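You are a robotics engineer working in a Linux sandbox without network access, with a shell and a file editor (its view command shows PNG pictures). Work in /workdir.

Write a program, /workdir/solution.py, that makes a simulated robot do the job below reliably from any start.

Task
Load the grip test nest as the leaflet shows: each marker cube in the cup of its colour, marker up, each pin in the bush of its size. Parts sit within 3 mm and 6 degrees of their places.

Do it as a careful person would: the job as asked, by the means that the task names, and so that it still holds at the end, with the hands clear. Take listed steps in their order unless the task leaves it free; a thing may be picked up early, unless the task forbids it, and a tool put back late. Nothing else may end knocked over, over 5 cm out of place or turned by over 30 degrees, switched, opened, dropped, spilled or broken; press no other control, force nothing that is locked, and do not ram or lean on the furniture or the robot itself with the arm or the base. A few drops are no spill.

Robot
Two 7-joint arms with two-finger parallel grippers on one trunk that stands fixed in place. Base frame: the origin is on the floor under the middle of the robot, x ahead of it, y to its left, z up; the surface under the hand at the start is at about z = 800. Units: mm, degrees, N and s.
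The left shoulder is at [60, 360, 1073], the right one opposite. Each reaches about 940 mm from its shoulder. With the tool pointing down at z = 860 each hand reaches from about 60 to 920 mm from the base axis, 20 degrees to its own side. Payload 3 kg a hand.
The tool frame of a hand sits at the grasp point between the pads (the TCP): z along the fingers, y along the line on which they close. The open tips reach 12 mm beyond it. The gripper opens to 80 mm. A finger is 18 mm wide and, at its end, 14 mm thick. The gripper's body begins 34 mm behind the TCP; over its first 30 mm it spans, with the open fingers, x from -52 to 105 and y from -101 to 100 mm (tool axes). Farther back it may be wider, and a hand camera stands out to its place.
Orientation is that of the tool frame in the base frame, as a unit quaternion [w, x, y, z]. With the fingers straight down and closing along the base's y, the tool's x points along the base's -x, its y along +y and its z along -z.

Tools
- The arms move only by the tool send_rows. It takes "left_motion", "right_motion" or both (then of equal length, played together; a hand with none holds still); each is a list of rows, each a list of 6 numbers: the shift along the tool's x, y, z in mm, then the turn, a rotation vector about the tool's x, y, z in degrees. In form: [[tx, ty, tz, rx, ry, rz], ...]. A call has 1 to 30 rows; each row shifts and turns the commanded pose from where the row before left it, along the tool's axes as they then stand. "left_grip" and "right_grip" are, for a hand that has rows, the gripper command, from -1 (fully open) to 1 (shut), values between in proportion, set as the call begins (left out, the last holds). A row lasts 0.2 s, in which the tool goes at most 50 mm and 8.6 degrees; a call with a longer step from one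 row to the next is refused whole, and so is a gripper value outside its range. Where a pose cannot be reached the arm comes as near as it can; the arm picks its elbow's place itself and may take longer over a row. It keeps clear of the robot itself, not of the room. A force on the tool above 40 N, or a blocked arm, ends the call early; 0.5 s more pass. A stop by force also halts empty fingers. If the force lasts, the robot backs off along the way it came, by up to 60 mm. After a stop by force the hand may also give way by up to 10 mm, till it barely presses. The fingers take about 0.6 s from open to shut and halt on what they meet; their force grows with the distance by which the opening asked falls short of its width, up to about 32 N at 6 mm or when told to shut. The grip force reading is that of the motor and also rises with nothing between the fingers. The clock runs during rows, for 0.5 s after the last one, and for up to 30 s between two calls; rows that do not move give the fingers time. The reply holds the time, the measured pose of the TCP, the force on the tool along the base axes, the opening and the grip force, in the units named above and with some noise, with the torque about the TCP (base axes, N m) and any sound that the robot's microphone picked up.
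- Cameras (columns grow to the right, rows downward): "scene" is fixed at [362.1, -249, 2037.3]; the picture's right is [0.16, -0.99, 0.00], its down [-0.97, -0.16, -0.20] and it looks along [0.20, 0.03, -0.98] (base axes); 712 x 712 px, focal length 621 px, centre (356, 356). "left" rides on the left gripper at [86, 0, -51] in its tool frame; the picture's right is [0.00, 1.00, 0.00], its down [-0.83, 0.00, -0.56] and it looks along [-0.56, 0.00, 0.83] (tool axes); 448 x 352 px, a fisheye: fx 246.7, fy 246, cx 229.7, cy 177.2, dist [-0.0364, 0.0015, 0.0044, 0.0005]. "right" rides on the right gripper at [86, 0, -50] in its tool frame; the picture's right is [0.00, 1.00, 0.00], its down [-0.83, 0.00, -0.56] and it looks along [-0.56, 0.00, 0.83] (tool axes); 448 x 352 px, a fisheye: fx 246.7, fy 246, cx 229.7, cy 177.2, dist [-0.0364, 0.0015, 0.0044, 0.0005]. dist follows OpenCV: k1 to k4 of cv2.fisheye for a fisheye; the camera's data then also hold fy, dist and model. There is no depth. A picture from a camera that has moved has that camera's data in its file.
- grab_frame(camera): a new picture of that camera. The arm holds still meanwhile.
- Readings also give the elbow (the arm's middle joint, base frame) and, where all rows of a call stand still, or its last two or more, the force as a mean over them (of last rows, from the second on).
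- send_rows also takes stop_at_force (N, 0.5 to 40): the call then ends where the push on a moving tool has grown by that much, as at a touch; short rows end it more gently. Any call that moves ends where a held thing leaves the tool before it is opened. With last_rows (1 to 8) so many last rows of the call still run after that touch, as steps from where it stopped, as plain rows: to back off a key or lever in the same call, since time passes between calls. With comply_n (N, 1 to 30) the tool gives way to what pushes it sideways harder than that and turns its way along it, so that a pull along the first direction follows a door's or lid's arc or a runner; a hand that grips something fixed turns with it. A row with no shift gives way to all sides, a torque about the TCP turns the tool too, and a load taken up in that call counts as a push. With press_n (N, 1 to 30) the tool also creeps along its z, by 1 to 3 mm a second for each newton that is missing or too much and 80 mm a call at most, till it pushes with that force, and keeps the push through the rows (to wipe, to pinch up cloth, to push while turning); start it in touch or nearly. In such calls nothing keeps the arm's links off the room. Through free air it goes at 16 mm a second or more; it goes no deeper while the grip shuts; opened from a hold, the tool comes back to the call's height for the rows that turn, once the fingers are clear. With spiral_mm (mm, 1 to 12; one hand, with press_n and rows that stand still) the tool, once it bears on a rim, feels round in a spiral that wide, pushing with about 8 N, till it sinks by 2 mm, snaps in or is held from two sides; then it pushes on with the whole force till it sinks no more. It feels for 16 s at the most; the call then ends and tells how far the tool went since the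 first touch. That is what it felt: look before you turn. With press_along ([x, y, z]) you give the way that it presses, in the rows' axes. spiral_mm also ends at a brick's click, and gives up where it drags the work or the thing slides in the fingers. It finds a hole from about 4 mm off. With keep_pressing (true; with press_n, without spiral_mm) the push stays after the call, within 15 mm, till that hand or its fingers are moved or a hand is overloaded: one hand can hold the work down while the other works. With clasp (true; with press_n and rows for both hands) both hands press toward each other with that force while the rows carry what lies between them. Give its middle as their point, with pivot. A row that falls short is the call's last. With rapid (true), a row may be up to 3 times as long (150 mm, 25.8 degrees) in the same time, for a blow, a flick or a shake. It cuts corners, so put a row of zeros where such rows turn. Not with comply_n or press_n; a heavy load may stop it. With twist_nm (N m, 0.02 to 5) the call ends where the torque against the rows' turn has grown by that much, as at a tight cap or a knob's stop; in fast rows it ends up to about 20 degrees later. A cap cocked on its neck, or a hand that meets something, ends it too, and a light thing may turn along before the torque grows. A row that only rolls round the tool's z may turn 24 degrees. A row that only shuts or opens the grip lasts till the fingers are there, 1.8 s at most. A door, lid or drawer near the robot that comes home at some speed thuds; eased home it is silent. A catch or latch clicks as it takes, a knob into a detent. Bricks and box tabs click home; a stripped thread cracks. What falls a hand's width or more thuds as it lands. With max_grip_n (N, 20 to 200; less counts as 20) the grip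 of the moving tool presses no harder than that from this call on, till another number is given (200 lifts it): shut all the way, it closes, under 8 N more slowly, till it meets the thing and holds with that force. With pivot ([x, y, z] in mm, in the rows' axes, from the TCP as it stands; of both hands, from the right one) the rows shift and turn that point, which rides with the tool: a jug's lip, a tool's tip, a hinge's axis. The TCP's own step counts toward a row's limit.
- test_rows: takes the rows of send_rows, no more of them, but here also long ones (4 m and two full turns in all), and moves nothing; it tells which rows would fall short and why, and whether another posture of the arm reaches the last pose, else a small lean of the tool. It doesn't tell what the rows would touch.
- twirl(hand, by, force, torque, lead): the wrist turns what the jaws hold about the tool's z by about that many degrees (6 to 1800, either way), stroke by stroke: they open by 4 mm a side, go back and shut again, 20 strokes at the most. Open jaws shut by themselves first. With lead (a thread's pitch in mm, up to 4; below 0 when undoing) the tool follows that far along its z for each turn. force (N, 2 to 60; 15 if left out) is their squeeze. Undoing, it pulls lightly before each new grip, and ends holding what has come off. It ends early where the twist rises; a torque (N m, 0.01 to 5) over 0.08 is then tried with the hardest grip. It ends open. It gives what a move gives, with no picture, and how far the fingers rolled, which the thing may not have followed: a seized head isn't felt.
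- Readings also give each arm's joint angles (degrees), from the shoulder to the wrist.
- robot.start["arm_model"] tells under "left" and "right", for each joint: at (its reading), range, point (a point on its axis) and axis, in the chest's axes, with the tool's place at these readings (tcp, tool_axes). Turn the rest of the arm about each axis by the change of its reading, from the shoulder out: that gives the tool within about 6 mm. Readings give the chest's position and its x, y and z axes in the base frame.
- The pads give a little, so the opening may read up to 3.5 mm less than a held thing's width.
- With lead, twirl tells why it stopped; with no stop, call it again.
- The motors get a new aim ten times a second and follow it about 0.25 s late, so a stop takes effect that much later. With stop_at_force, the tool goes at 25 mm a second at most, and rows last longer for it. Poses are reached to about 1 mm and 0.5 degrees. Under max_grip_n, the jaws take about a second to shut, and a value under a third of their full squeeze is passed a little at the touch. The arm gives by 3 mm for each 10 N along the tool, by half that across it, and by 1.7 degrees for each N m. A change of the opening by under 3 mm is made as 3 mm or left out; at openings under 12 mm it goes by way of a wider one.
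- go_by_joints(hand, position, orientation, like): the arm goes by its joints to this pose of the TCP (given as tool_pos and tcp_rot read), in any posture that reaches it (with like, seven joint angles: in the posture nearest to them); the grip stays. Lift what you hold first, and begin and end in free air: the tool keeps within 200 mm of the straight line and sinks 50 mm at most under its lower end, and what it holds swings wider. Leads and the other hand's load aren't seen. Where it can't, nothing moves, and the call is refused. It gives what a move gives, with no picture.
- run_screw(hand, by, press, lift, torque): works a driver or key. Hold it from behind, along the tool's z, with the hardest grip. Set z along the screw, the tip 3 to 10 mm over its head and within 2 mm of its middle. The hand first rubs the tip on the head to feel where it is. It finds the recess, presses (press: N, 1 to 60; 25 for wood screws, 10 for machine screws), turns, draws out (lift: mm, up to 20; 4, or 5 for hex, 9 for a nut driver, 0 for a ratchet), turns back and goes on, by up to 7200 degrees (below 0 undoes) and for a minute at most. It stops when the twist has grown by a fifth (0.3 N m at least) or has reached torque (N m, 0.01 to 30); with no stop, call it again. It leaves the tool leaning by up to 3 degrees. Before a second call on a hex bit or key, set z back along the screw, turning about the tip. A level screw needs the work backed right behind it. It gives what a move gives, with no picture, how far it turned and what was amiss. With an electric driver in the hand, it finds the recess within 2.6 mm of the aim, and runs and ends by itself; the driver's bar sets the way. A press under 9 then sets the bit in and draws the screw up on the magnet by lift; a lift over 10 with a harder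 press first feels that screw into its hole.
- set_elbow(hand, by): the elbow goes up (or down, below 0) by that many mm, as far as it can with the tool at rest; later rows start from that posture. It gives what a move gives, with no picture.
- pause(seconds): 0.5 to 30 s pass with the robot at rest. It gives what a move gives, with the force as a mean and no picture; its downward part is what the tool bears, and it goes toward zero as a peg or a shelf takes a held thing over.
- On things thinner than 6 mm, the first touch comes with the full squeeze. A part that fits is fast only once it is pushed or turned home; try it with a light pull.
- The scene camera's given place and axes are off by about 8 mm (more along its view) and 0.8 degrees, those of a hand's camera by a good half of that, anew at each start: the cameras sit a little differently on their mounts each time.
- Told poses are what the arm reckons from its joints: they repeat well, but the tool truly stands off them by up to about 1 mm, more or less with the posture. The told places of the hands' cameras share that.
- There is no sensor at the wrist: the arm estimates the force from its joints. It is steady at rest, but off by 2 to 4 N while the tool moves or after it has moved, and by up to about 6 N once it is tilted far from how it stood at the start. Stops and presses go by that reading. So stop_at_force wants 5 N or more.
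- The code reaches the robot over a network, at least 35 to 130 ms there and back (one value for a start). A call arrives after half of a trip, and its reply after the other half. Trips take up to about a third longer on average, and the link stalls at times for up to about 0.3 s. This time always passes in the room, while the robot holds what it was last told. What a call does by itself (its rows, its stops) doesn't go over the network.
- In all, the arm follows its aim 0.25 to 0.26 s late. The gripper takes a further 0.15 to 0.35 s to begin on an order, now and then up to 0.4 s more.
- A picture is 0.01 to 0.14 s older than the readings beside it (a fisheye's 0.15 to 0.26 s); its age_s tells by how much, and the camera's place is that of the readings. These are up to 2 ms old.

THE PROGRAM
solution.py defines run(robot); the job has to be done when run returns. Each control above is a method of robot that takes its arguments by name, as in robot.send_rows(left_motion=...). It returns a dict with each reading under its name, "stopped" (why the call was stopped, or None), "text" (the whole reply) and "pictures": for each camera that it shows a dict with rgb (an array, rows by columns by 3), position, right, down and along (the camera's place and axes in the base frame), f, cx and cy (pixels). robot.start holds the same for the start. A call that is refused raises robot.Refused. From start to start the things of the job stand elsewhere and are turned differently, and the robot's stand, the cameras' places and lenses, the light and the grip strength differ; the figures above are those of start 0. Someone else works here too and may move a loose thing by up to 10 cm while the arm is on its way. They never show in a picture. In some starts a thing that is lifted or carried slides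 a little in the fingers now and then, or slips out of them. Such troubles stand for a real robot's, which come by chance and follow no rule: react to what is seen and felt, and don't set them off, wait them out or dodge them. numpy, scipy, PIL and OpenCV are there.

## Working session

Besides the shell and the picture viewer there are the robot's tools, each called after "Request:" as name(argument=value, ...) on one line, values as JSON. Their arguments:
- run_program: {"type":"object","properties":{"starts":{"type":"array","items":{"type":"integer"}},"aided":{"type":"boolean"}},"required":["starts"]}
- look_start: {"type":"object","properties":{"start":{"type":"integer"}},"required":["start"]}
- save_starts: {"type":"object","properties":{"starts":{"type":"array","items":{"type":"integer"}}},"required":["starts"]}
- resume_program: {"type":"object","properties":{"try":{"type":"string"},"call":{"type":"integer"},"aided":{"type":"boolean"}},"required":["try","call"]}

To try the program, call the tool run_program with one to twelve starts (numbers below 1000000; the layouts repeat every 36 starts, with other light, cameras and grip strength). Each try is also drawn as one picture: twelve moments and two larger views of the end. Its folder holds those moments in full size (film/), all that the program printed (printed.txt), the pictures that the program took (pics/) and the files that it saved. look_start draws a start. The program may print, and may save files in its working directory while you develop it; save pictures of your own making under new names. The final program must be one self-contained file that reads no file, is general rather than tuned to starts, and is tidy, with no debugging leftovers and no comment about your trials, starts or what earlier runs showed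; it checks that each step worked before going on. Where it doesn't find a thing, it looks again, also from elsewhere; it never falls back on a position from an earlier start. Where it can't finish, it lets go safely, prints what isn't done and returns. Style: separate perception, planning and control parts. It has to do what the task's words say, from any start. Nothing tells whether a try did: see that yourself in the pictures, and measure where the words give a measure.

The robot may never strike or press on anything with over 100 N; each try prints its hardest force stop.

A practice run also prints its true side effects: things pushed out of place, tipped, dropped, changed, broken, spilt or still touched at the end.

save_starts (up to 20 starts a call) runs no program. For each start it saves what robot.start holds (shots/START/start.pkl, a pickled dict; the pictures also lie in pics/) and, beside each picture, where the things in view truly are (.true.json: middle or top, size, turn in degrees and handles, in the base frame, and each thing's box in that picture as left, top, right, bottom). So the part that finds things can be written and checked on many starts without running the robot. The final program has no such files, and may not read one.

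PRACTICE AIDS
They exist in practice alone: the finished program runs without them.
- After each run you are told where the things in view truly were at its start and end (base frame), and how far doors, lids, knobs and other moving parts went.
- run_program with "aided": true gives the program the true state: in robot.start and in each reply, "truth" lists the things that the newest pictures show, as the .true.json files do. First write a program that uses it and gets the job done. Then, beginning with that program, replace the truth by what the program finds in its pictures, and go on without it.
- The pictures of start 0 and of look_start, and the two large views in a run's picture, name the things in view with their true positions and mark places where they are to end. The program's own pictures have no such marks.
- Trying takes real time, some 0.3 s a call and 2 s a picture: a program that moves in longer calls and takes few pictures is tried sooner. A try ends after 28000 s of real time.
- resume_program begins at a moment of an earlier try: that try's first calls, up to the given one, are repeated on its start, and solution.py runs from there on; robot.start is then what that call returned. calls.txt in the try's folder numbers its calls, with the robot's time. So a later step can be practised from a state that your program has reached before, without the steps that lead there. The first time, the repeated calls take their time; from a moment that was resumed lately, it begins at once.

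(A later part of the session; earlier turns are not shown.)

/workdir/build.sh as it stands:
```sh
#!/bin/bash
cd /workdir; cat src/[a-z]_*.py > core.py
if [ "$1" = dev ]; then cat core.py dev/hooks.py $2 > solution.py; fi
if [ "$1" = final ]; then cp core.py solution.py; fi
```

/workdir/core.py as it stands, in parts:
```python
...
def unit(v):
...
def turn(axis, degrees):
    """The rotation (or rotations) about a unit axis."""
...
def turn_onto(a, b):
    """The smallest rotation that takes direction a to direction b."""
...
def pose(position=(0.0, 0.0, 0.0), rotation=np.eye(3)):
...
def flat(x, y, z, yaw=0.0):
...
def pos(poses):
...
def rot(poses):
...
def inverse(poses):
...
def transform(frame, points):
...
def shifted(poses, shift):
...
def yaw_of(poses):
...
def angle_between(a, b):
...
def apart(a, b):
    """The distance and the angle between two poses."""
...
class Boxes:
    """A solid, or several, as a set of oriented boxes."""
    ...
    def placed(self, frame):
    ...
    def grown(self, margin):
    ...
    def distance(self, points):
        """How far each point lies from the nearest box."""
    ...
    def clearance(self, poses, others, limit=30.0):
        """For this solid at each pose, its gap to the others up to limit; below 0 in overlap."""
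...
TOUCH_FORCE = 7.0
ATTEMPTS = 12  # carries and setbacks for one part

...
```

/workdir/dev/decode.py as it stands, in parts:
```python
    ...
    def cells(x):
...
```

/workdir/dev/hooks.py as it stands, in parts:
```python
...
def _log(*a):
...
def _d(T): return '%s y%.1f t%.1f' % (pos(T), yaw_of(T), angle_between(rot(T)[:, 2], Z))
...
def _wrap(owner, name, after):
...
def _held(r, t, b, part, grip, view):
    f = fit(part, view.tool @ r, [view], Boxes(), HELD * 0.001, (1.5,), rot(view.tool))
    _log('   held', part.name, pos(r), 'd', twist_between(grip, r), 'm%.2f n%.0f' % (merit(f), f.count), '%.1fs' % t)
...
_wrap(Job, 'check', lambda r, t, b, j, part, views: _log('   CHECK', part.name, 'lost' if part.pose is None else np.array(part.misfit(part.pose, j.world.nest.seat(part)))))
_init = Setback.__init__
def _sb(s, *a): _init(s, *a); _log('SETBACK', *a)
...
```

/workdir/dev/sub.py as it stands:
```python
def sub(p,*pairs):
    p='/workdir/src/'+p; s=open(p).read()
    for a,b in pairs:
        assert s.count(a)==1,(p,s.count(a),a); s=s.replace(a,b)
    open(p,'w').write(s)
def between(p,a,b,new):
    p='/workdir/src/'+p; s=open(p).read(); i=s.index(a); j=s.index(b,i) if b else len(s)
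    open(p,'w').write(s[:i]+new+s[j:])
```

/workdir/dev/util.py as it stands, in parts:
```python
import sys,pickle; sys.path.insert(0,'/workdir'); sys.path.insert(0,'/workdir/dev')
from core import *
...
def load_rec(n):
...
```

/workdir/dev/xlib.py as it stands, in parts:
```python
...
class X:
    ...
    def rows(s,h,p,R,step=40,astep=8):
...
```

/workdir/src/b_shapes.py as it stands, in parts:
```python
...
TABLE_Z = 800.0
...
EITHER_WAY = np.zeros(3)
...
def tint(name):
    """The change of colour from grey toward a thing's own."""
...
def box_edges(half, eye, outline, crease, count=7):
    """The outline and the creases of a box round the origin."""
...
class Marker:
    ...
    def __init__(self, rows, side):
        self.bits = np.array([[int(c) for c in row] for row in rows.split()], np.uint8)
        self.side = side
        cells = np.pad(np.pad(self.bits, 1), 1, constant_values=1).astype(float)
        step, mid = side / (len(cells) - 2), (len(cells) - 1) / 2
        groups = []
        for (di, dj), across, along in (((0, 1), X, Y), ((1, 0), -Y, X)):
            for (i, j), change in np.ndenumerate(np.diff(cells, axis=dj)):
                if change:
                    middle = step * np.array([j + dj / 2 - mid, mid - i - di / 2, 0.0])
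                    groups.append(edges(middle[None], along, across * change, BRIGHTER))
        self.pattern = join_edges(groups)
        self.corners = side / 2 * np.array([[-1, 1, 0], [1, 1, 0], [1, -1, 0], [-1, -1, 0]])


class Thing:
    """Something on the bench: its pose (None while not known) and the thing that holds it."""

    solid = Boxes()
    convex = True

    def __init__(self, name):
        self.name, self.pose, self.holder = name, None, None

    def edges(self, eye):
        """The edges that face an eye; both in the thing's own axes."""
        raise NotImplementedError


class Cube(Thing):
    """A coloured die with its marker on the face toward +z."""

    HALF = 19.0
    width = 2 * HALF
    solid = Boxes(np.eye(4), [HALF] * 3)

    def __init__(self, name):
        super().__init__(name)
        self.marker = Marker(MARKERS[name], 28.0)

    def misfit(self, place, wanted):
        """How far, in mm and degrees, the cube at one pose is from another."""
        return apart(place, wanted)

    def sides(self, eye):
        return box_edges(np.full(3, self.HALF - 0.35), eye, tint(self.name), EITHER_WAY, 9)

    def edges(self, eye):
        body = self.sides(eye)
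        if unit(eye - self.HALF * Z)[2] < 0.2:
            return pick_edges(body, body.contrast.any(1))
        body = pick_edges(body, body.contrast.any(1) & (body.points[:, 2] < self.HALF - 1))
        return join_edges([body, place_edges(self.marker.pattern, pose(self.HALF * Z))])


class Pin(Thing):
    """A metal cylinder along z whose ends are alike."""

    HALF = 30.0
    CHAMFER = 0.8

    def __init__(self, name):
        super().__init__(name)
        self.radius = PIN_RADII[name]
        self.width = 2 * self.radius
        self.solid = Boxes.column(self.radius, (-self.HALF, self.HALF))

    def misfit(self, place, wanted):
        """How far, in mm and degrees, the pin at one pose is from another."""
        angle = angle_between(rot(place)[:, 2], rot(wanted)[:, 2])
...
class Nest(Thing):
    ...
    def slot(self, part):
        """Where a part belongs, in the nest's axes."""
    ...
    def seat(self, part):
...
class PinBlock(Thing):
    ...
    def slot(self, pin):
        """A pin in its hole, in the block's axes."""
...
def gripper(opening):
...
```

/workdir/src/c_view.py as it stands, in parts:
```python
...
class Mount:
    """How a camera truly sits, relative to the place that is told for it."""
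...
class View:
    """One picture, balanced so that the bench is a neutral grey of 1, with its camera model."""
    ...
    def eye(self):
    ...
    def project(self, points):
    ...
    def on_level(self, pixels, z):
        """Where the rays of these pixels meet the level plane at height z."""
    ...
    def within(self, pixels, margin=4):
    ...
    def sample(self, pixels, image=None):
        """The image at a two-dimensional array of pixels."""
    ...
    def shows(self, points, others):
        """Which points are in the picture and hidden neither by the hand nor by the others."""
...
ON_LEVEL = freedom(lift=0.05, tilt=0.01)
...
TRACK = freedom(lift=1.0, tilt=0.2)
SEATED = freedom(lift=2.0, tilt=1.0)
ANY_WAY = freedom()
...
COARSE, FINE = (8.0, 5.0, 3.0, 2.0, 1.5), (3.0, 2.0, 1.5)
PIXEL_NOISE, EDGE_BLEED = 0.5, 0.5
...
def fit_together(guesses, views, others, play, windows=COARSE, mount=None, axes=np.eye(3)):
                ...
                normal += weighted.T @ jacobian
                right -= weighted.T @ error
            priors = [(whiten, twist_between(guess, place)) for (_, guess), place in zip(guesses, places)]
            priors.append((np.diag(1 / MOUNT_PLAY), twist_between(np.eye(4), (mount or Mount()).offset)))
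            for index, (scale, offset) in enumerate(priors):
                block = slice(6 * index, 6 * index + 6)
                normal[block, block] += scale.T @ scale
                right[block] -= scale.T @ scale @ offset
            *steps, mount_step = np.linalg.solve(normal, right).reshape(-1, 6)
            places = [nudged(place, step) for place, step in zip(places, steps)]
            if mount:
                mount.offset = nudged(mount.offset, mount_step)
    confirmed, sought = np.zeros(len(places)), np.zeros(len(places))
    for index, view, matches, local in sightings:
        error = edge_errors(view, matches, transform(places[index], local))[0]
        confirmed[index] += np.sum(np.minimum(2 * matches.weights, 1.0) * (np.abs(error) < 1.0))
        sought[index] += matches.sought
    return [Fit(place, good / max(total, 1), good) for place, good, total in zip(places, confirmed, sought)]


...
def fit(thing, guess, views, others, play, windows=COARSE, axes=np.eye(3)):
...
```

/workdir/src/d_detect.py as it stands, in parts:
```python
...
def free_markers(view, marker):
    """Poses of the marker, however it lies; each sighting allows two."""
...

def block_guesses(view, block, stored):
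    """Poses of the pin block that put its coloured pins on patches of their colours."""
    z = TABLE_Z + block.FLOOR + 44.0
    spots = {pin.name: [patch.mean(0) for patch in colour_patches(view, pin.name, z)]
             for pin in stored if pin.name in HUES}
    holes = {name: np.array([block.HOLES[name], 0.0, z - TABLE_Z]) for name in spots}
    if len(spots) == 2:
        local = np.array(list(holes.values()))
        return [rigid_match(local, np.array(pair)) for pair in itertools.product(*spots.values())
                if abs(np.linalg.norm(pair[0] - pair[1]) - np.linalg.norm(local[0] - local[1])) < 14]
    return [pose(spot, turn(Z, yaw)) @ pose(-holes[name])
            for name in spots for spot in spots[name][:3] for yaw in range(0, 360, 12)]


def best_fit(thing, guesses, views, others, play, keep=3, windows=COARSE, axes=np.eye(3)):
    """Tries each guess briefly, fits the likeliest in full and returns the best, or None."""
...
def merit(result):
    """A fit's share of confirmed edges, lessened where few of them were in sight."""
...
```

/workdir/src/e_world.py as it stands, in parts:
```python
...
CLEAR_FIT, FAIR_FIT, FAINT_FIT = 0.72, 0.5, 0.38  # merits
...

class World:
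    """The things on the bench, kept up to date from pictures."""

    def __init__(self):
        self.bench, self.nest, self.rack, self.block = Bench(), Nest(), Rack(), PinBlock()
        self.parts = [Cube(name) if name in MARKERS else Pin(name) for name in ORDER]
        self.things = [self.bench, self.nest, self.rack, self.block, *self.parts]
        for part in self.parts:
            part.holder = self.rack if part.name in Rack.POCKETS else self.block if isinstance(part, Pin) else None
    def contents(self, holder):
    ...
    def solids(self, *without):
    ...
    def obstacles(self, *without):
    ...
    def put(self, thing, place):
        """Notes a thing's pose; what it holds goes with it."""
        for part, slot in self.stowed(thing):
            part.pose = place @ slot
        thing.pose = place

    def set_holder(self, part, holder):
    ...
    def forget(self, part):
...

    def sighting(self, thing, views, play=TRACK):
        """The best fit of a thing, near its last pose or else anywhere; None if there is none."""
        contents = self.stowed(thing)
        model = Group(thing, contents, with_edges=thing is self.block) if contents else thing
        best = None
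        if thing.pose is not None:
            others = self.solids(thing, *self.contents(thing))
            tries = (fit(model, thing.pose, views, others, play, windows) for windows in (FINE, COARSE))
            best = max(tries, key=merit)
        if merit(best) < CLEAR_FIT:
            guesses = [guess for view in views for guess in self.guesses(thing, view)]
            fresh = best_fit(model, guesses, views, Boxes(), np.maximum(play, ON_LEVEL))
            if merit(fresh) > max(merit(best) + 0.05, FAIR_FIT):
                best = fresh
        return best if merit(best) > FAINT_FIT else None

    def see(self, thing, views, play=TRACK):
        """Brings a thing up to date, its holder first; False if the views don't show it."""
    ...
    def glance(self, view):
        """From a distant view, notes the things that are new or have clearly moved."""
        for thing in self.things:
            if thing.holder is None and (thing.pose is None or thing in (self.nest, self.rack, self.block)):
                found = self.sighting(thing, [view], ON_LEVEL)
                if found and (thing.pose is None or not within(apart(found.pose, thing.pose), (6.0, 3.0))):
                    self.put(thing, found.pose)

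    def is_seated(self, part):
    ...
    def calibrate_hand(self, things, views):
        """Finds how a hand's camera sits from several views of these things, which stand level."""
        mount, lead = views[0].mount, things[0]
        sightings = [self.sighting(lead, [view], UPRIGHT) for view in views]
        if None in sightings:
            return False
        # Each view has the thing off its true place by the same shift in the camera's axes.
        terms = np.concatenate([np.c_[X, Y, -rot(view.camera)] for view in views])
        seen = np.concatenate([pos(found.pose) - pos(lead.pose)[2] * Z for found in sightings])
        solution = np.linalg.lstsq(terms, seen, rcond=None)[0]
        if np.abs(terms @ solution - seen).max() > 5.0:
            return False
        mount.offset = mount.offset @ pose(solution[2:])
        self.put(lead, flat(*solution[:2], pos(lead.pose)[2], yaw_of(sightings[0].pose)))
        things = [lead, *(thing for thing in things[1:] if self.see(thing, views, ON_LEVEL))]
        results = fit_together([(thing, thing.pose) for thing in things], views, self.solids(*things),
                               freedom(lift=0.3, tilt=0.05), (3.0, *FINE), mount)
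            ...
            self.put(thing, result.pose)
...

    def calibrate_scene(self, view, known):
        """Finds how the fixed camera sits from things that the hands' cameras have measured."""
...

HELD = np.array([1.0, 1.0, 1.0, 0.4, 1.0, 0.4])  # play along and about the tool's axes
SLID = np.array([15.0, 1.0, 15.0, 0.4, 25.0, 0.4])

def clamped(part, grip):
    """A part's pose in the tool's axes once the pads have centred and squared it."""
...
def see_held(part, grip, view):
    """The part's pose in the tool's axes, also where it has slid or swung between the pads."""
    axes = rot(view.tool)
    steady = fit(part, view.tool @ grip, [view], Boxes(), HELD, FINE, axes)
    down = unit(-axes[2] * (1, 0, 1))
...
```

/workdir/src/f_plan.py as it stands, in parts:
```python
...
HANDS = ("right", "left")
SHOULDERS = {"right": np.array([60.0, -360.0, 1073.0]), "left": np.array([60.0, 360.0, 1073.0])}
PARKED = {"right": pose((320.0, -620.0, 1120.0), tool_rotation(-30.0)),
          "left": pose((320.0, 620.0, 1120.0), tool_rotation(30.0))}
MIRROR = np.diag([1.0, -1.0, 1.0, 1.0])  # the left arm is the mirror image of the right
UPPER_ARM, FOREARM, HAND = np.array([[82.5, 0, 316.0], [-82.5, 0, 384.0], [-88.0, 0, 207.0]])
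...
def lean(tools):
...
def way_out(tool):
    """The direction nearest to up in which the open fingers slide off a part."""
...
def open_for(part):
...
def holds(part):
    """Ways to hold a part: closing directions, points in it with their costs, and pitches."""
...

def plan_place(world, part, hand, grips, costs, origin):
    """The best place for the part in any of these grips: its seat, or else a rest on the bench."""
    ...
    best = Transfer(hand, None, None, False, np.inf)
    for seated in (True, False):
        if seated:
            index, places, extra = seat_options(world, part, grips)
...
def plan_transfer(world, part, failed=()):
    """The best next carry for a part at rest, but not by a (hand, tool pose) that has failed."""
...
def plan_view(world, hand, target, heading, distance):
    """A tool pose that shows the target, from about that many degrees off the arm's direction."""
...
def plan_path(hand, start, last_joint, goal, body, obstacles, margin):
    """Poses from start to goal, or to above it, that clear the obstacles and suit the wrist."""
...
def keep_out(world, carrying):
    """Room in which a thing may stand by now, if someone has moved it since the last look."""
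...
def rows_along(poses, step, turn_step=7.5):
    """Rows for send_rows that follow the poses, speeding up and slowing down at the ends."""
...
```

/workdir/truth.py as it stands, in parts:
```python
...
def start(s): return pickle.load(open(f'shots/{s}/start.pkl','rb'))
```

View /workdir/v/a.png

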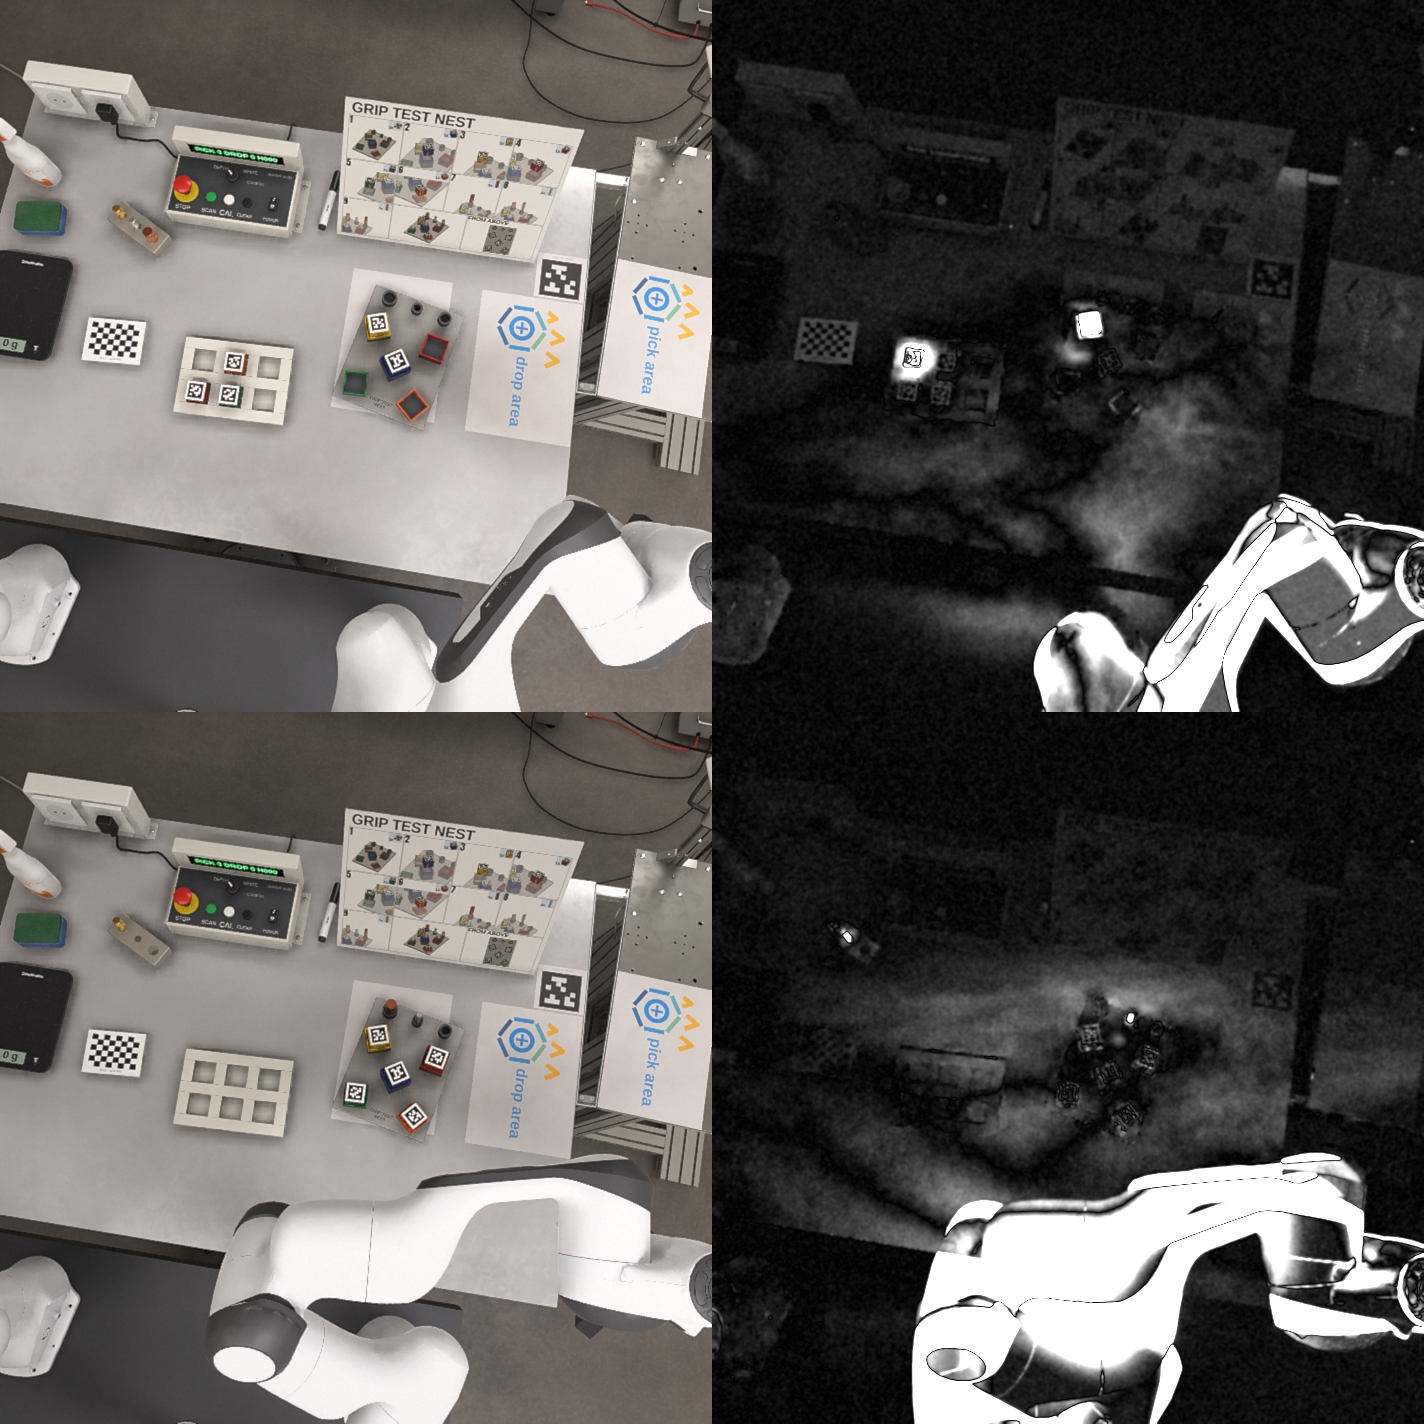

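```bash
cd /workdir && python3 - <<'E'
import sys; sys.path.insert(0,'dev')
from sub import *
sub('b_shapes.py',
('''    solid = Boxes()
    convex = True
''','''    solid = Boxes()
    convex, round = True, False
'''),
('''    CHAMFER = 0.8
''','''    CHAMFER = 0.8
    round = True
'''),
('''        self.corners = side / 2''','''        rows, columns = np.indices(cells.shape).reshape(2, -1)
        self.centres = step * np.c_[columns - mid, mid - rows, 0 * rows]
        self.white = cells.ravel() > 0
        self.corners = side / 2'''),
('''class Cube(Thing):
    """A coloured die with its marker on the face toward +z."""

    HALF = 19.0
    width = 2 * HALF
    solid = Boxes(np.eye(4), [HALF] * 3)

''','''class Die(Thing):
    """The coloured body of a cube, whichever way its marker faces."""

    HALF = 19.0
    width = 2 * HALF
    solid = Boxes(np.eye(4), [HALF] * 3)

    def edges(self, eye):
        return box_edges(np.full(3, self.HALF - 0.35), eye, tint(self.name), EITHER_WAY, 9)


class Cube(Die):
    """A die with its marker on the face toward +z."""

'''),
('''    def sides(self, eye):
        return box_edges(np.full(3, self.HALF - 0.35), eye, tint(self.name), EITHER_WAY, 9)

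''',''),
('body = self.sides(eye)','body = super().edges(eye)'))
sub('c_view.py',
('''            *steps, mount_step =''','''            for index, (thing, _) in enumerate(guesses):
                if thing.round:
                    axis, block = rot(places[index])[:, 2], slice(6 * index + 3, 6 * index + 6)
                    normal[block, block] += 1e4 * np.outer(axis, axis)
            *steps, mount_step ='''),
('''        confirmed[index] +=''','''        error -= np.clip(np.median(error), -EDGE_BLEED, EDGE_BLEED) if len(error) else 0.0
        confirmed[index] +='''))
sub('d_detect.py',
('''def block_guesses(''','''def changed_spots(view, earlier, z):
    """Where, at height z, something of a part's size has come or gone between two pictures."""
    change = view.image - earlier.image
    detail = np.abs(cv2.GaussianBlur(change, (0, 0), 1.0) - cv2.GaussianBlur(change, (0, 0), 8.0)).max(2)
    strength = cv2.GaussianBlur(np.minimum(detail, 0.15), (0, 0), 5.0)
    peaks = (strength == cv2.dilate(strength, np.ones((25, 25)))) & (strength > 1.5 * np.median(strength) + 0.008)
    spots = []
    for row, column in np.argwhere(peaks):
        weights = np.zeros_like(detail)
        near = np.s_[max(row - 20, 0):row + 21, max(column - 20, 0):column + 21]
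        weights[near] = np.clip(detail[near] - 0.3 * strength[row, column], 0.0, 0.1)
        moments = cv2.moments(weights)
        spots.append(view.on_level(np.array([moments["m10"], moments["m01"]]) / moments["m00"], z))
    return spots


def marker_contrast(cube, place, views, others):
    """How much brighter the marker's white cells are than its black ones; None if out of sight."""
    points = transform(place, cube.marker.centres + cube.HALF * Z)
    contrasts = []
    for view in views:
        if unit(view.eye - points.mean(0)) @ rot(place)[:, 2] > 0.2 and view.shows(points, others).mean() > 0.6:
            values = view.sample(view.project(points)[None])[0].min(1)
            contrasts.append(values[cube.marker.white].mean() - values[~cube.marker.white].mean())
    return max(contrasts, default=None)


def with_marker(cube, place, views, others):
    """Of the 24 poses that fill the same room, the one that has the marker where it is."""
    def evidence(candidate):
        contrast = marker_contrast(cube, candidate, views, others)
        return 0.12 - 0.02 * rot(candidate)[2, 2] if contrast is None else contrast
    return max(place @ pose(rotation=Rotation.create_group("O").as_matrix()), key=evidence)


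def block_guesses('''))
sub('e_world.py',
('''            tries = (fit(model, thing.pose, views, others, play, windows) for windows in (FINE, COARSE))
''','''            tries = (fit(model, self.at_rest(thing), views, others, play, windows) for windows in (FINE, COARSE))
'''),
('if merit(best) < CLEAR_FIT:','if merit(best) < CLEAR_FIT or isinstance(thing, Cube):'),
('''    def sighting(self''','''    def at_rest(self, thing):
        """A thing's last pose, set level and to its proper height where that is known."""
        if thing in self.parts and thing.holder is None:
            return thing.pose
        height = pos(thing.holder.slot(thing))[2] if thing.holder else 0.0
        return flat(*pos(thing.pose)[:2], TABLE_Z + height, yaw_of(thing.pose))

    def sighting(self'''),
('''        self.put(lead, flat(*solution[:2], pos(lead.pose)[2], yaw_of(sightings[0].pose)))
        things = [lead, *(thing for thing in things[1:] if self.see(thing, views, ON_LEVEL))]
''','''        whole = lead.holder or lead
        self.put(whole, shifted(whole.pose, np.r_[solution[:2] - pos(lead.pose)[:2], 0.0]))
        things = [thing for thing in things if self.see(thing, views, ON_LEVEL)]
        if not things:
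            return False
'''),
('''        for thing in self.things:
            if thing.holder is None and (thing.pose is None or thing in (self.nest, self.rack, self.block)):
                found = self.sighting(thing, [view], ON_LEVEL)
                if found and (thing.pose is None or not within(apart(found.pose, thing.pose), (6.0, 3.0))):
                    self.put(thing, found.pose)
''','''        for thing in (self.bench, self.nest, self.rack, self.block):
            found = self.sighting(thing, [view], ON_LEVEL)
            if found and (thing.pose is None or not within(apart(found.pose, thing.pose), (6.0, 3.0))):
                self.put(thing, found.pose)

    def dropped(self, part, spot, axes):
        """The part with these axes, let down at a spot till it touches."""
        places = pose(spot * (1, 1, 0) + np.arange(TABLE_Z + 130.0, TABLE_Z, -2.0)[:, None] * Z, axes)
        touching = part.solid.clearance(places, self.obstacles(part), 5.0) < -1.5
        return places[max(touching.argmax() - 1, 0) if touching.any() else -1]

    def discover(self, part, views, spot):
        """Looks for a loose part near a spot, however it may stand, lie or lean."""
        others, best = self.solids(part), None
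        if isinstance(part, Cube):
            guesses = [marker @ pose(-part.HALF * Z) for view in views for marker in free_markers(view, part.marker)]
            best = best_fit(part, guesses, views, others, ANY_WAY)
        body = Die(part.name) if isinstance(part, Cube) else part
        offsets = [(0, 0, 0), (12, 0, 0), (-12, 0, 0), (0, 12, 0), (0, -12, 0)]
        for stances in search_stances(part):
            if merit(best) < CLEAR_FIT:
                guesses = [self.dropped(part, spot + offset, axes) for axes in stances for offset in offsets]
                best = max(best, best_fit(body, guesses, views, others, ANY_WAY, 6), key=merit)
        if merit(best) < FAIR_FIT:
            return False
        place = with_marker(part, best.pose, views, others) if isinstance(part, Cube) else best.pose
        part.pose = fit(part, levelled(part, place), views, others, TRACK, FINE).pose
        self.set_holder(part, self.nest if self.is_seated(part) else None)
        return True
'''),
('''class World:''','''def search_stances(part):
    """Rotations in which a loose part may have come to rest: the level ones, then leaning ones."""
    if isinstance(part, Cube):
        return [turn(Z, np.arange(0, 90, 15)),
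                [turn(Z, way) @ turn(X, tilt) @ turn(Z, yaw)
                 for way in range(0, 360, 45) for tilt in (18, 36) for yaw in (0, 30, 60)]]
    return [[np.eye(3), *turn(Z, np.arange(0, 180, 15)) @ turn(X, 90)],
            [turn(Z, way) @ turn(X, tilt) for way in range(0, 360, 24) for tilt in (25, 50, 72)]]


def levelled(part, place):
    """The pose, made exactly level if it nearly is."""
    axes = rot(place).T
    if isinstance(part, Cube):
        axis = axes[np.abs(axes[:, 2]).argmax()]
    else:
        axis = axes[2] if abs(axes[2, 2]) > 0.7 else unit(Z - axes[2, 2] * axes[2])
    axis = axis * np.sign(axis[2])
    return pose(pos(place), turn_onto(axis, Z) @ rot(place)) if angle_between(axis, Z) < 4.0 else place


class World:'''),
('''HELD = np.array([1.0, 1.0, 1.0, 0.4, 1.0, 0.4])  # play along and about the tool's axes
''','''# The play of a held part along and about the tool's axes.  A pin shows little of its distance.
HELD = {Cube: np.array([1.0, 1.0, 1.0, 0.4, 0.5, 0.4]), Pin: np.array([0.1, 1.0, 0.1, 0.3, 0.03, 0.3])}
'''),
('Boxes(), HELD, FINE','Boxes(), HELD[type(part)], FINE'))
sub('f_plan.py',('''MIRROR = ''','''PARKED_JOINTS = [-18.0, -37.0, -23.0, 144.0, -14.0, 72.0, -2.0]
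MIRROR = '''),
('''def plan_place(world, part, hand, grips, costs, origin):''','''def plan_place(world, part, hand, grips, costs, origin, to_seat=True):'''),
('''    for seated in (True, False):
''','''    for seated in (True, False) if to_seat else (False,):
'''))
E
cat > src/g_control.py <<'E'
# ======================================================================================
# Control
# ======================================================================================

STILL = [[0.0] * 6]
ROWS_PER_CALL = 30
TOUCH_FORCE = 7.0
ATTEMPTS = 12  # carries and setbacks for one part


class Setback(Exception):
    """A step did not work, but the job can go on from a fresh look."""


class Missing(Exception):
    """A thing is nowhere to be seen."""


class Arm:
    """One arm with its gripper and camera, and the part that it holds."""

    def __init__(self, robot, hand):
        self.robot, self.hand, self.mount = robot, hand, Mount()
        self.part = self.grip = None
        self.caution = 0.0  # added to the room that its paths leave
        self.note(robot.start)
        self.tool_from_camera = inverse(View(robot.start["pictures"][hand], self.mount).told) @ self.tool

    def note(self, reply):
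        w, x, y, z = reply[f"{self.hand}_tcp_rot"]
        self.tool = pose(reply[f"{self.hand}_tool_pos"], Rotation.from_quat((x, y, z, w)).as_matrix())
        self.opening = reply[f"{self.hand}_width"]
        self.joints = np.array(reply[f"{self.hand}_joint angles"])

    def call(self, control, **arguments):
        try:
            return getattr(self.robot, control)(**arguments)
        except self.robot.Refused as refusal:
            raise Setback(f"the robot refused {control}: {refusal}") from refusal

    def look(self):
        picture = self.call("grab_frame", camera=self.hand)["pictures"][self.hand]
        return View(picture, self.mount, self.tool_from_camera, self.opening)

    def send(self, rows, opening=None, **options):
        """Plays the rows and returns why they were stopped, if they were."""
        if opening is not None:
            options[f"{self.hand}_grip"] = 1.0 - opening / 40.0
        for first in range(0, len(rows), ROWS_PER_CALL):
            reply = self.call("send_rows", **{f"{self.hand}_motion": rows[first:first + ROWS_PER_CALL]}, **options)
            self.note(reply)
            if self.part and self.opening < self.part.width - 4.5:
                self.part.whereabouts = pos(self.tool)
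                self.part = self.grip = None
                raise Setback("it slipped out of the fingers")
            if reply["stopped"]:
                return reply["stopped"]
        return None

    def follow(self, poses, step, opening=None):
        """Goes through the poses in free air."""
        stopped = self.send(rows_along(np.array([self.tool, *poses]), step) + STILL, opening)
        if stopped:
            self.caution += 25.0
            self.send(STILL * 3)
            raise Setback(stopped)
        if not within(apart(self.tool, poses[-1]), (8.0, 4.0)):
            raise Setback(f"the {self.hand} arm fell short of its aim")

    def travel(self, goal, world, opening=None):
        """Goes over everything on the bench to the goal, or to as low above it as is safe."""
        body = gripper(max(self.opening, opening or 0.0))
        if self.part:
            body += self.part.solid.placed(self.grip)
        path = plan_path(self.hand, self.tool, self.joints[-1], goal, body,
                         world.obstacles() + keep_out(world, self.part),
                         self.caution + (16.0 if self.part else 24.0))
        trial = rows_along(np.array([self.tool, *path]), 120.0, 25.0)[:ROWS_PER_CALL]
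        if "fall short" in self.call("test_rows", **{f"{self.hand}_motion": trial})["text"]:
            raise Setback(f"the way is out of the {self.hand} arm's reach")
        self.follow(path, 30.0 if self.part else 45.0, opening)

    def park(self, world):
        """Goes out of the way, and brings back an elbow that has wandered."""
        home = PARKED[self.hand]
        if apart(self.tool, home)[0] > 20.0:
            self.travel(home, world)
        if np.abs(self.joints - PARKED_JOINTS).max() > 6.0:
            x, y, z, w = Rotation.from_matrix(rot(home)).as_quat().tolist()
            self.note(self.call("go_by_joints", hand=self.hand, position=pos(home).tolist(),
                                orientation=[w, x, y, z], like=PARKED_JOINTS))

    def settle(self, goal):
        """Goes straight to a near goal, closely."""
        for _ in range(2):
            if not within(apart(self.tool, goal), (0.3, 0.3)):
                self.follow([goal], 20.0)

    def feel_toward(self, goal):
        """Goes slowly toward the goal till it touches something."""
        self.send(rows_along(np.array([self.tool, goal]), 3.5), stop_at_force=TOUCH_FORCE)

    def feel_for_hole(self):
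        self.send(STILL * 3, press_n=10.0, spiral_mm=3.0, press_along=(-rot(self.tool)[2]).tolist())

    def height_over(self, goal):
        return pos(self.tool)[2] - pos(goal)[2]

    def rise(self, height):
        self.follow([shifted(self.tool, height * way_out(self.tool))], 18.0)

    def take(self, part, place, grasp):
        """Lowers the open fingers round the part at that place, grips it and lifts it."""
        self.settle(shifted(grasp, 28.0 * way_out(grasp)))
        self.feel_toward(grasp)
        if self.height_over(grasp) > 3.0:
            self.rise(36.0)
            raise Setback("the fingers met something on the way down")
        grip = clamped(part, inverse(self.tool) @ place)
        self.send(STILL * 6, opening=0.0)
        if not -4.0 < self.opening - part.width < 2.0:
            self.let_go(part)
            raise Setback("the fingers did not close on it squarely")
        self.part, self.grip = part, grip
        self.rise(36.0)

    def let_go(self, part):
        self.part = self.grip = None
        self.send(STILL * 4, opening=open_for(part))
        self.rise(65.0)


class Job:
    """Surveys the bench, loads the parts one by one and checks the result."""

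    def __init__(self, robot):
        self.robot, self.world, self.scene_mount = robot, World(), Mount()
        self.arms = {hand: Arm(robot, hand) for hand in HANDS}
        self.failed_grasps = []
        self.earlier_overview = None

    # ---- Looking ----

    def make_way_for(self, hand):
        """Parks the empty arms, all but the one named."""
        for arm in self.arms.values():
            if arm.hand != hand and not arm.part:
                arm.park(self.world)

    def overview(self):
        """A picture of the whole bench with the arms out of the way."""
        self.make_way_for(None)
        view = View(self.robot.grab_frame(camera="scene")["pictures"]["scene"], self.scene_mount)
        self.world.glance(view)
        return view

    def holding_arm(self):
        return next((arm for arm in self.arms.values() if arm.part), None)

    def look_round(self, target, headings=(-60, 0, 60), distance=230.0, hand=None):
        """Views of a point from several sides, by the given hand or else the nearer one."""
        nearer = min(HANDS, key=lambda side: np.linalg.norm(target - SHOULDERS[side]))
        arm, views = self.holding_arm() or self.arms[hand or nearer], []
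        self.make_way_for(arm.hand)
        for heading in headings:
            vantage = plan_view(self.world, arm.hand, target, heading, distance)
            if vantage is not None:
                arm.travel(vantage, self.world)
                views.append(arm.look())
        return views

    def survey(self):
        world = self.world
        overview = self.overview()
        racked = world.contents(world.rack)
        for hand, things in (("right", [world.nest]), ("left", racked)):
            for _ in range(3):
                middle = np.mean([pos(thing.pose) for thing in things], axis=0)
                if world.calibrate_hand(things, self.look_round(middle, (-50, 0, 50), 260.0, hand)):
                    break
                overview = self.overview()
        world.calibrate_scene(overview, [world.nest, *racked])
        for thing in (world.bench, world.rack, world.block, world.parts[0]):
            world.see(thing, [overview], ON_LEVEL)

    def find(self, part):
        overview = self.overview()
        spots = changed_spots(overview, self.earlier_overview, TABLE_Z + 18.0)
        spots.sort(key=lambda spot: np.linalg.norm(spot - part.whereabouts))
        for spot in spots[:4] + [part.whereabouts * (1, 1, 0) + (TABLE_Z + 18.0) * Z]:
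            if self.world.discover(part, self.look_round(spot), spot):
                return
        raise Missing(f"{part.name} was not found")

    # ---- Loading ----

    def fetch(self, part):
        """Picks the part up, after a look from just above it."""
        world = self.world
        for _ in range(4):
            if part.pose is None:
                self.find(part)
            if part.holder is world.nest:
                return
            plan = plan_transfer(world, part, self.failed_grasps)
            if plan is None:
                world.forget(part)
                raise Setback("no hand can take it where it is")
            self.make_way_for(plan.hand)
            arm, expected = self.arms[plan.hand], part.pose
            grasp = expected @ inverse(plan.grip)
            try:
                arm.travel(shifted(grasp, 70.0 * way_out(grasp)), world, open_for(part))
                if not world.see(part, [arm.look()]):
                    world.forget(part)
                elif within(part.misfit(part.pose, expected), (6.0, 6.0)):
                    place = part.pose
                    world.forget(part)
                    return arm.take(part, place, place @ inverse(plan.grip))
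            except Setback:
                self.failed_grasps.append((plan.hand, grasp))
                raise
        raise Setback("it does not stay in one place")

    def aim(self, arm, plan, nest_at_planning):
        """Looks at the held part and the nest; returns the tool pose that puts the part in place."""
        view, world = arm.look(), self.world
        arm.grip = see_held(arm.part, arm.grip, view)
        target = plan.target
        if plan.seated:
            view.hand += arm.part.solid.grown(1.0).placed(view.tool @ arm.grip)
            if not world.see(world.nest, [view]):
                raise Setback("the nest is not in sight")
            target = world.nest.pose @ inverse(nest_at_planning) @ target
        return target @ inverse(arm.grip)

    def deliver(self, arm, to_seat=True):
        """Puts the held part into its seat or, where a new grip is needed, on the bench."""
        world, part = self.world, arm.part
        for _ in range(4):
            plan = plan_place(world, part, arm.hand, arm.grip[None], np.zeros(1), pos(arm.tool), to_seat)
            if plan is None:
                raise Setback("there is no place for it")
            depth, nest = world.nest.depth(part) * plan.seated, world.nest.pose
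            planned = plan.target @ inverse(arm.grip)
            arm.travel(shifted(planned, (depth + 20.0) * Z), world)
            goal = self.aim(arm, plan, nest)
            if within(apart(goal, planned), (10.0, 6.0)):
                break
        else:
            raise Setback("its place does not stay put")
        if plan.seated:
            arm.settle(shifted(goal, (depth + 8.0) * Z))
            goal = self.aim(arm, plan, nest)
        arm.settle(shifted(goal, (depth + 7.0) * Z))
        arm.feel_toward(shifted(goal, -5.0 * Z))
        slack = max(depth / 2, 5.0)
        if plan.seated and isinstance(part, Pin) and arm.height_over(goal) > slack:
            arm.feel_for_hole()
        if arm.height_over(goal) > slack:
            arm.rise(25.0)
            raise Setback("it did not go all the way down")
        world.put(part, goal @ arm.grip)
        world.set_holder(part, world.nest if plan.seated else None)
        arm.let_go(part)
        if plan.seated:
            self.check(part, [arm.look()])

    def check(self, part, views):
        """Takes the part for loaded only if the views show it in its seat."""
        if not (self.world.see(part, views, SEATED) and self.world.is_seated(part)):
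            self.world.forget(part)

    def load(self, part):
        self.failed_grasps = []
        self.earlier_overview = self.overview()
        for _ in range(ATTEMPTS):
            try:
                if self.holding_arm():
                    self.deliver(self.holding_arm())
                else:
                    self.fetch(part)
            except Setback as setback:
                print(f"{part.name}: {setback}")
            except Missing as missing:
                print(missing)
                return
            if part.holder is self.world.nest:
                return

    def run(self):
        self.survey()
        for part in self.world.parts:
            self.load(part)
        views = self.look_round(pos(self.world.nest.pose) + 40.0 * Z, (-40, 40), hand="right")
        for part in self.world.contents(self.world.nest):
            self.check(part, views)
        self.make_way_for(None)
        print("not done:", [part.name for part in self.world.parts if part.holder is not self.world.nest])


def run(robot):
    Job(robot).run()
E
python3 - <<'E'
import sys; sys.path.insert(0,'/workdir/dev')
from sub import *
sub('b_shapes.py',('''        self.name, self.pose, self.holder = name, None, None
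''','''        self.name, self.pose, self.holder = name, None, None
        self.whereabouts = None  # the point at which it was last seen or felt
'''))
sub('e_world.py',('''            part.pose = place @ slot
        thing.pose = place
''','''            self.put(part, place @ slot)
        thing.pose, thing.whereabouts = place, pos(place)
'''),('''        part.pose = fit(part, levelled(part, place), views, others, TRACK, FINE).pose
''','''        self.put(part, fit(part, levelled(part, place), views, others, TRACK, FINE).pose)
'''))
sub('g_control.py',('ATTEMPTS = 12','ATTEMPTS = 20'))
p='/workdir/dev/hooks.py'; s=open(p).read()
s=s.replace("HELD * 0.001","SLID * 0.0001").replace("_init = Setback","""_wrap(World, 'discover', lambda r, t, b, w, part, views, spot: _log('   DISCOVER', part.name, spot, r, _d(part.pose) if r else '', '%.1fs' % t))
_init = Setback""")
open(p,'w').write(s)
E
./build.sh dev; python3 - <<'E'
import sys; sys.path.insert(0,'/workdir/dev')
from util import *
V,M=load_rec(6)
print(np.round(changed_spots(V[77],V[51],818))); print(np.round(changed_spots(V[231],V[190],818)))
E
```

```text
[[1162. -852.  818.]
 [1073. -630.  818.]
 [1068. -689.  818.]
 [ 677. -243.  818.]
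 [ 573.  245.  818.]
 [ 546.   94.  818.]
 [ 533.  243.  818.]
 [ 481.  -71.  818.]
 [ 367. -704.  818.]
 [ 359. -668.  818.]
 [ 357. -799.  818.]
 [ 362. -903.  818.]
 [ 287. -714.  818.]
 [ 225. -589.  818.]
 [ 272. -896.  818.]
 [ 203. -610.  818.]
 [ 224. -825.  818.]
 [ 105. -296.  818.]
 [  11.  253.  818.]
 [ 125. -508.  818.]
 [ 101. -357.  818.]
 [ 116. -559.  818.]
 [  88. -595.  818.]
 [  18. -252.  818.]
 [  97. -802.  818.]
 [  29. -492.  818.]
 [  -1. -472.  818.]
 [ -26. -352.  818.]
 [   8. -547.  818.]]
[[ 809.  297.  818.]
 [ 728. -316.  818.]
 [ 658. -244.  818.]
 [ 589.   62.  818.]
 [ 586.    6.  818.]
 [ 590.  -53.  818.]
 [ 638. -366.  818.]
 [ 599. -286.  818.]
 [ 539. -227.  818.]
 [ 510. -338.  818.]
 [ 486. -709.  818.]
 [ 453. -626.  818.]
 [ 440. -561.  818.]
 [ 426. -516.  818.]
 [ 436. -686.  818.]
 [ 324. -207.  818.]
 [ 340. -311.  818.]
 [ 298.  -85.  818.]
 [ 405. -763.  818.]
 [ 346. -525.  818.]
 [ 329. -543.  818.]
 [ 206.  112.  818.]
 [ 287. -410.  818.]
 [ 271. -293.  818.]
 [ 358. -916.  818.]
 [ 344. -818.  818.]
 [ 208.  -95.  818.]
 [ 306. -715.  818.]
 [ 190.  -35.  818.]
 [ 197. -170.  818.]
 [ 292. -812.  818.]
 [ 190. -218.  818.]
 [ 122.  -31.  818.]
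 [ 213. -682.  818.]
 [ 248. -901.  818.]
 [ 166. -371.  818.]
 [ 132. -154.  818.]
 [ 138. -231.  818.]
 [ 152. -303.  818.]
 [  23.  362.  818.]
 [  99.  -58.  818.]
 [ 196. -772.  818.]
 [ 185. -702.  818.]
 [ 224. -923.  818.]
 [ 147. -478.  818.]
 [ -12.  350.  818.]
 [  32.  -28.  818.]
 [  91. -337.  818.]
 [  36. -159.  818.]
 [  -1.  -35.  818.]
 [  67. -484.  818.]
 [  43. -360.  818.]
 [  -7. -102.  818.]
 [ -38.  -30.  818.]
 [ -41. -184.  818.]
 [ -76.  -36.  818.]
 [ -42. -259.  818.]
 [ -25. -353.  818.]]
```

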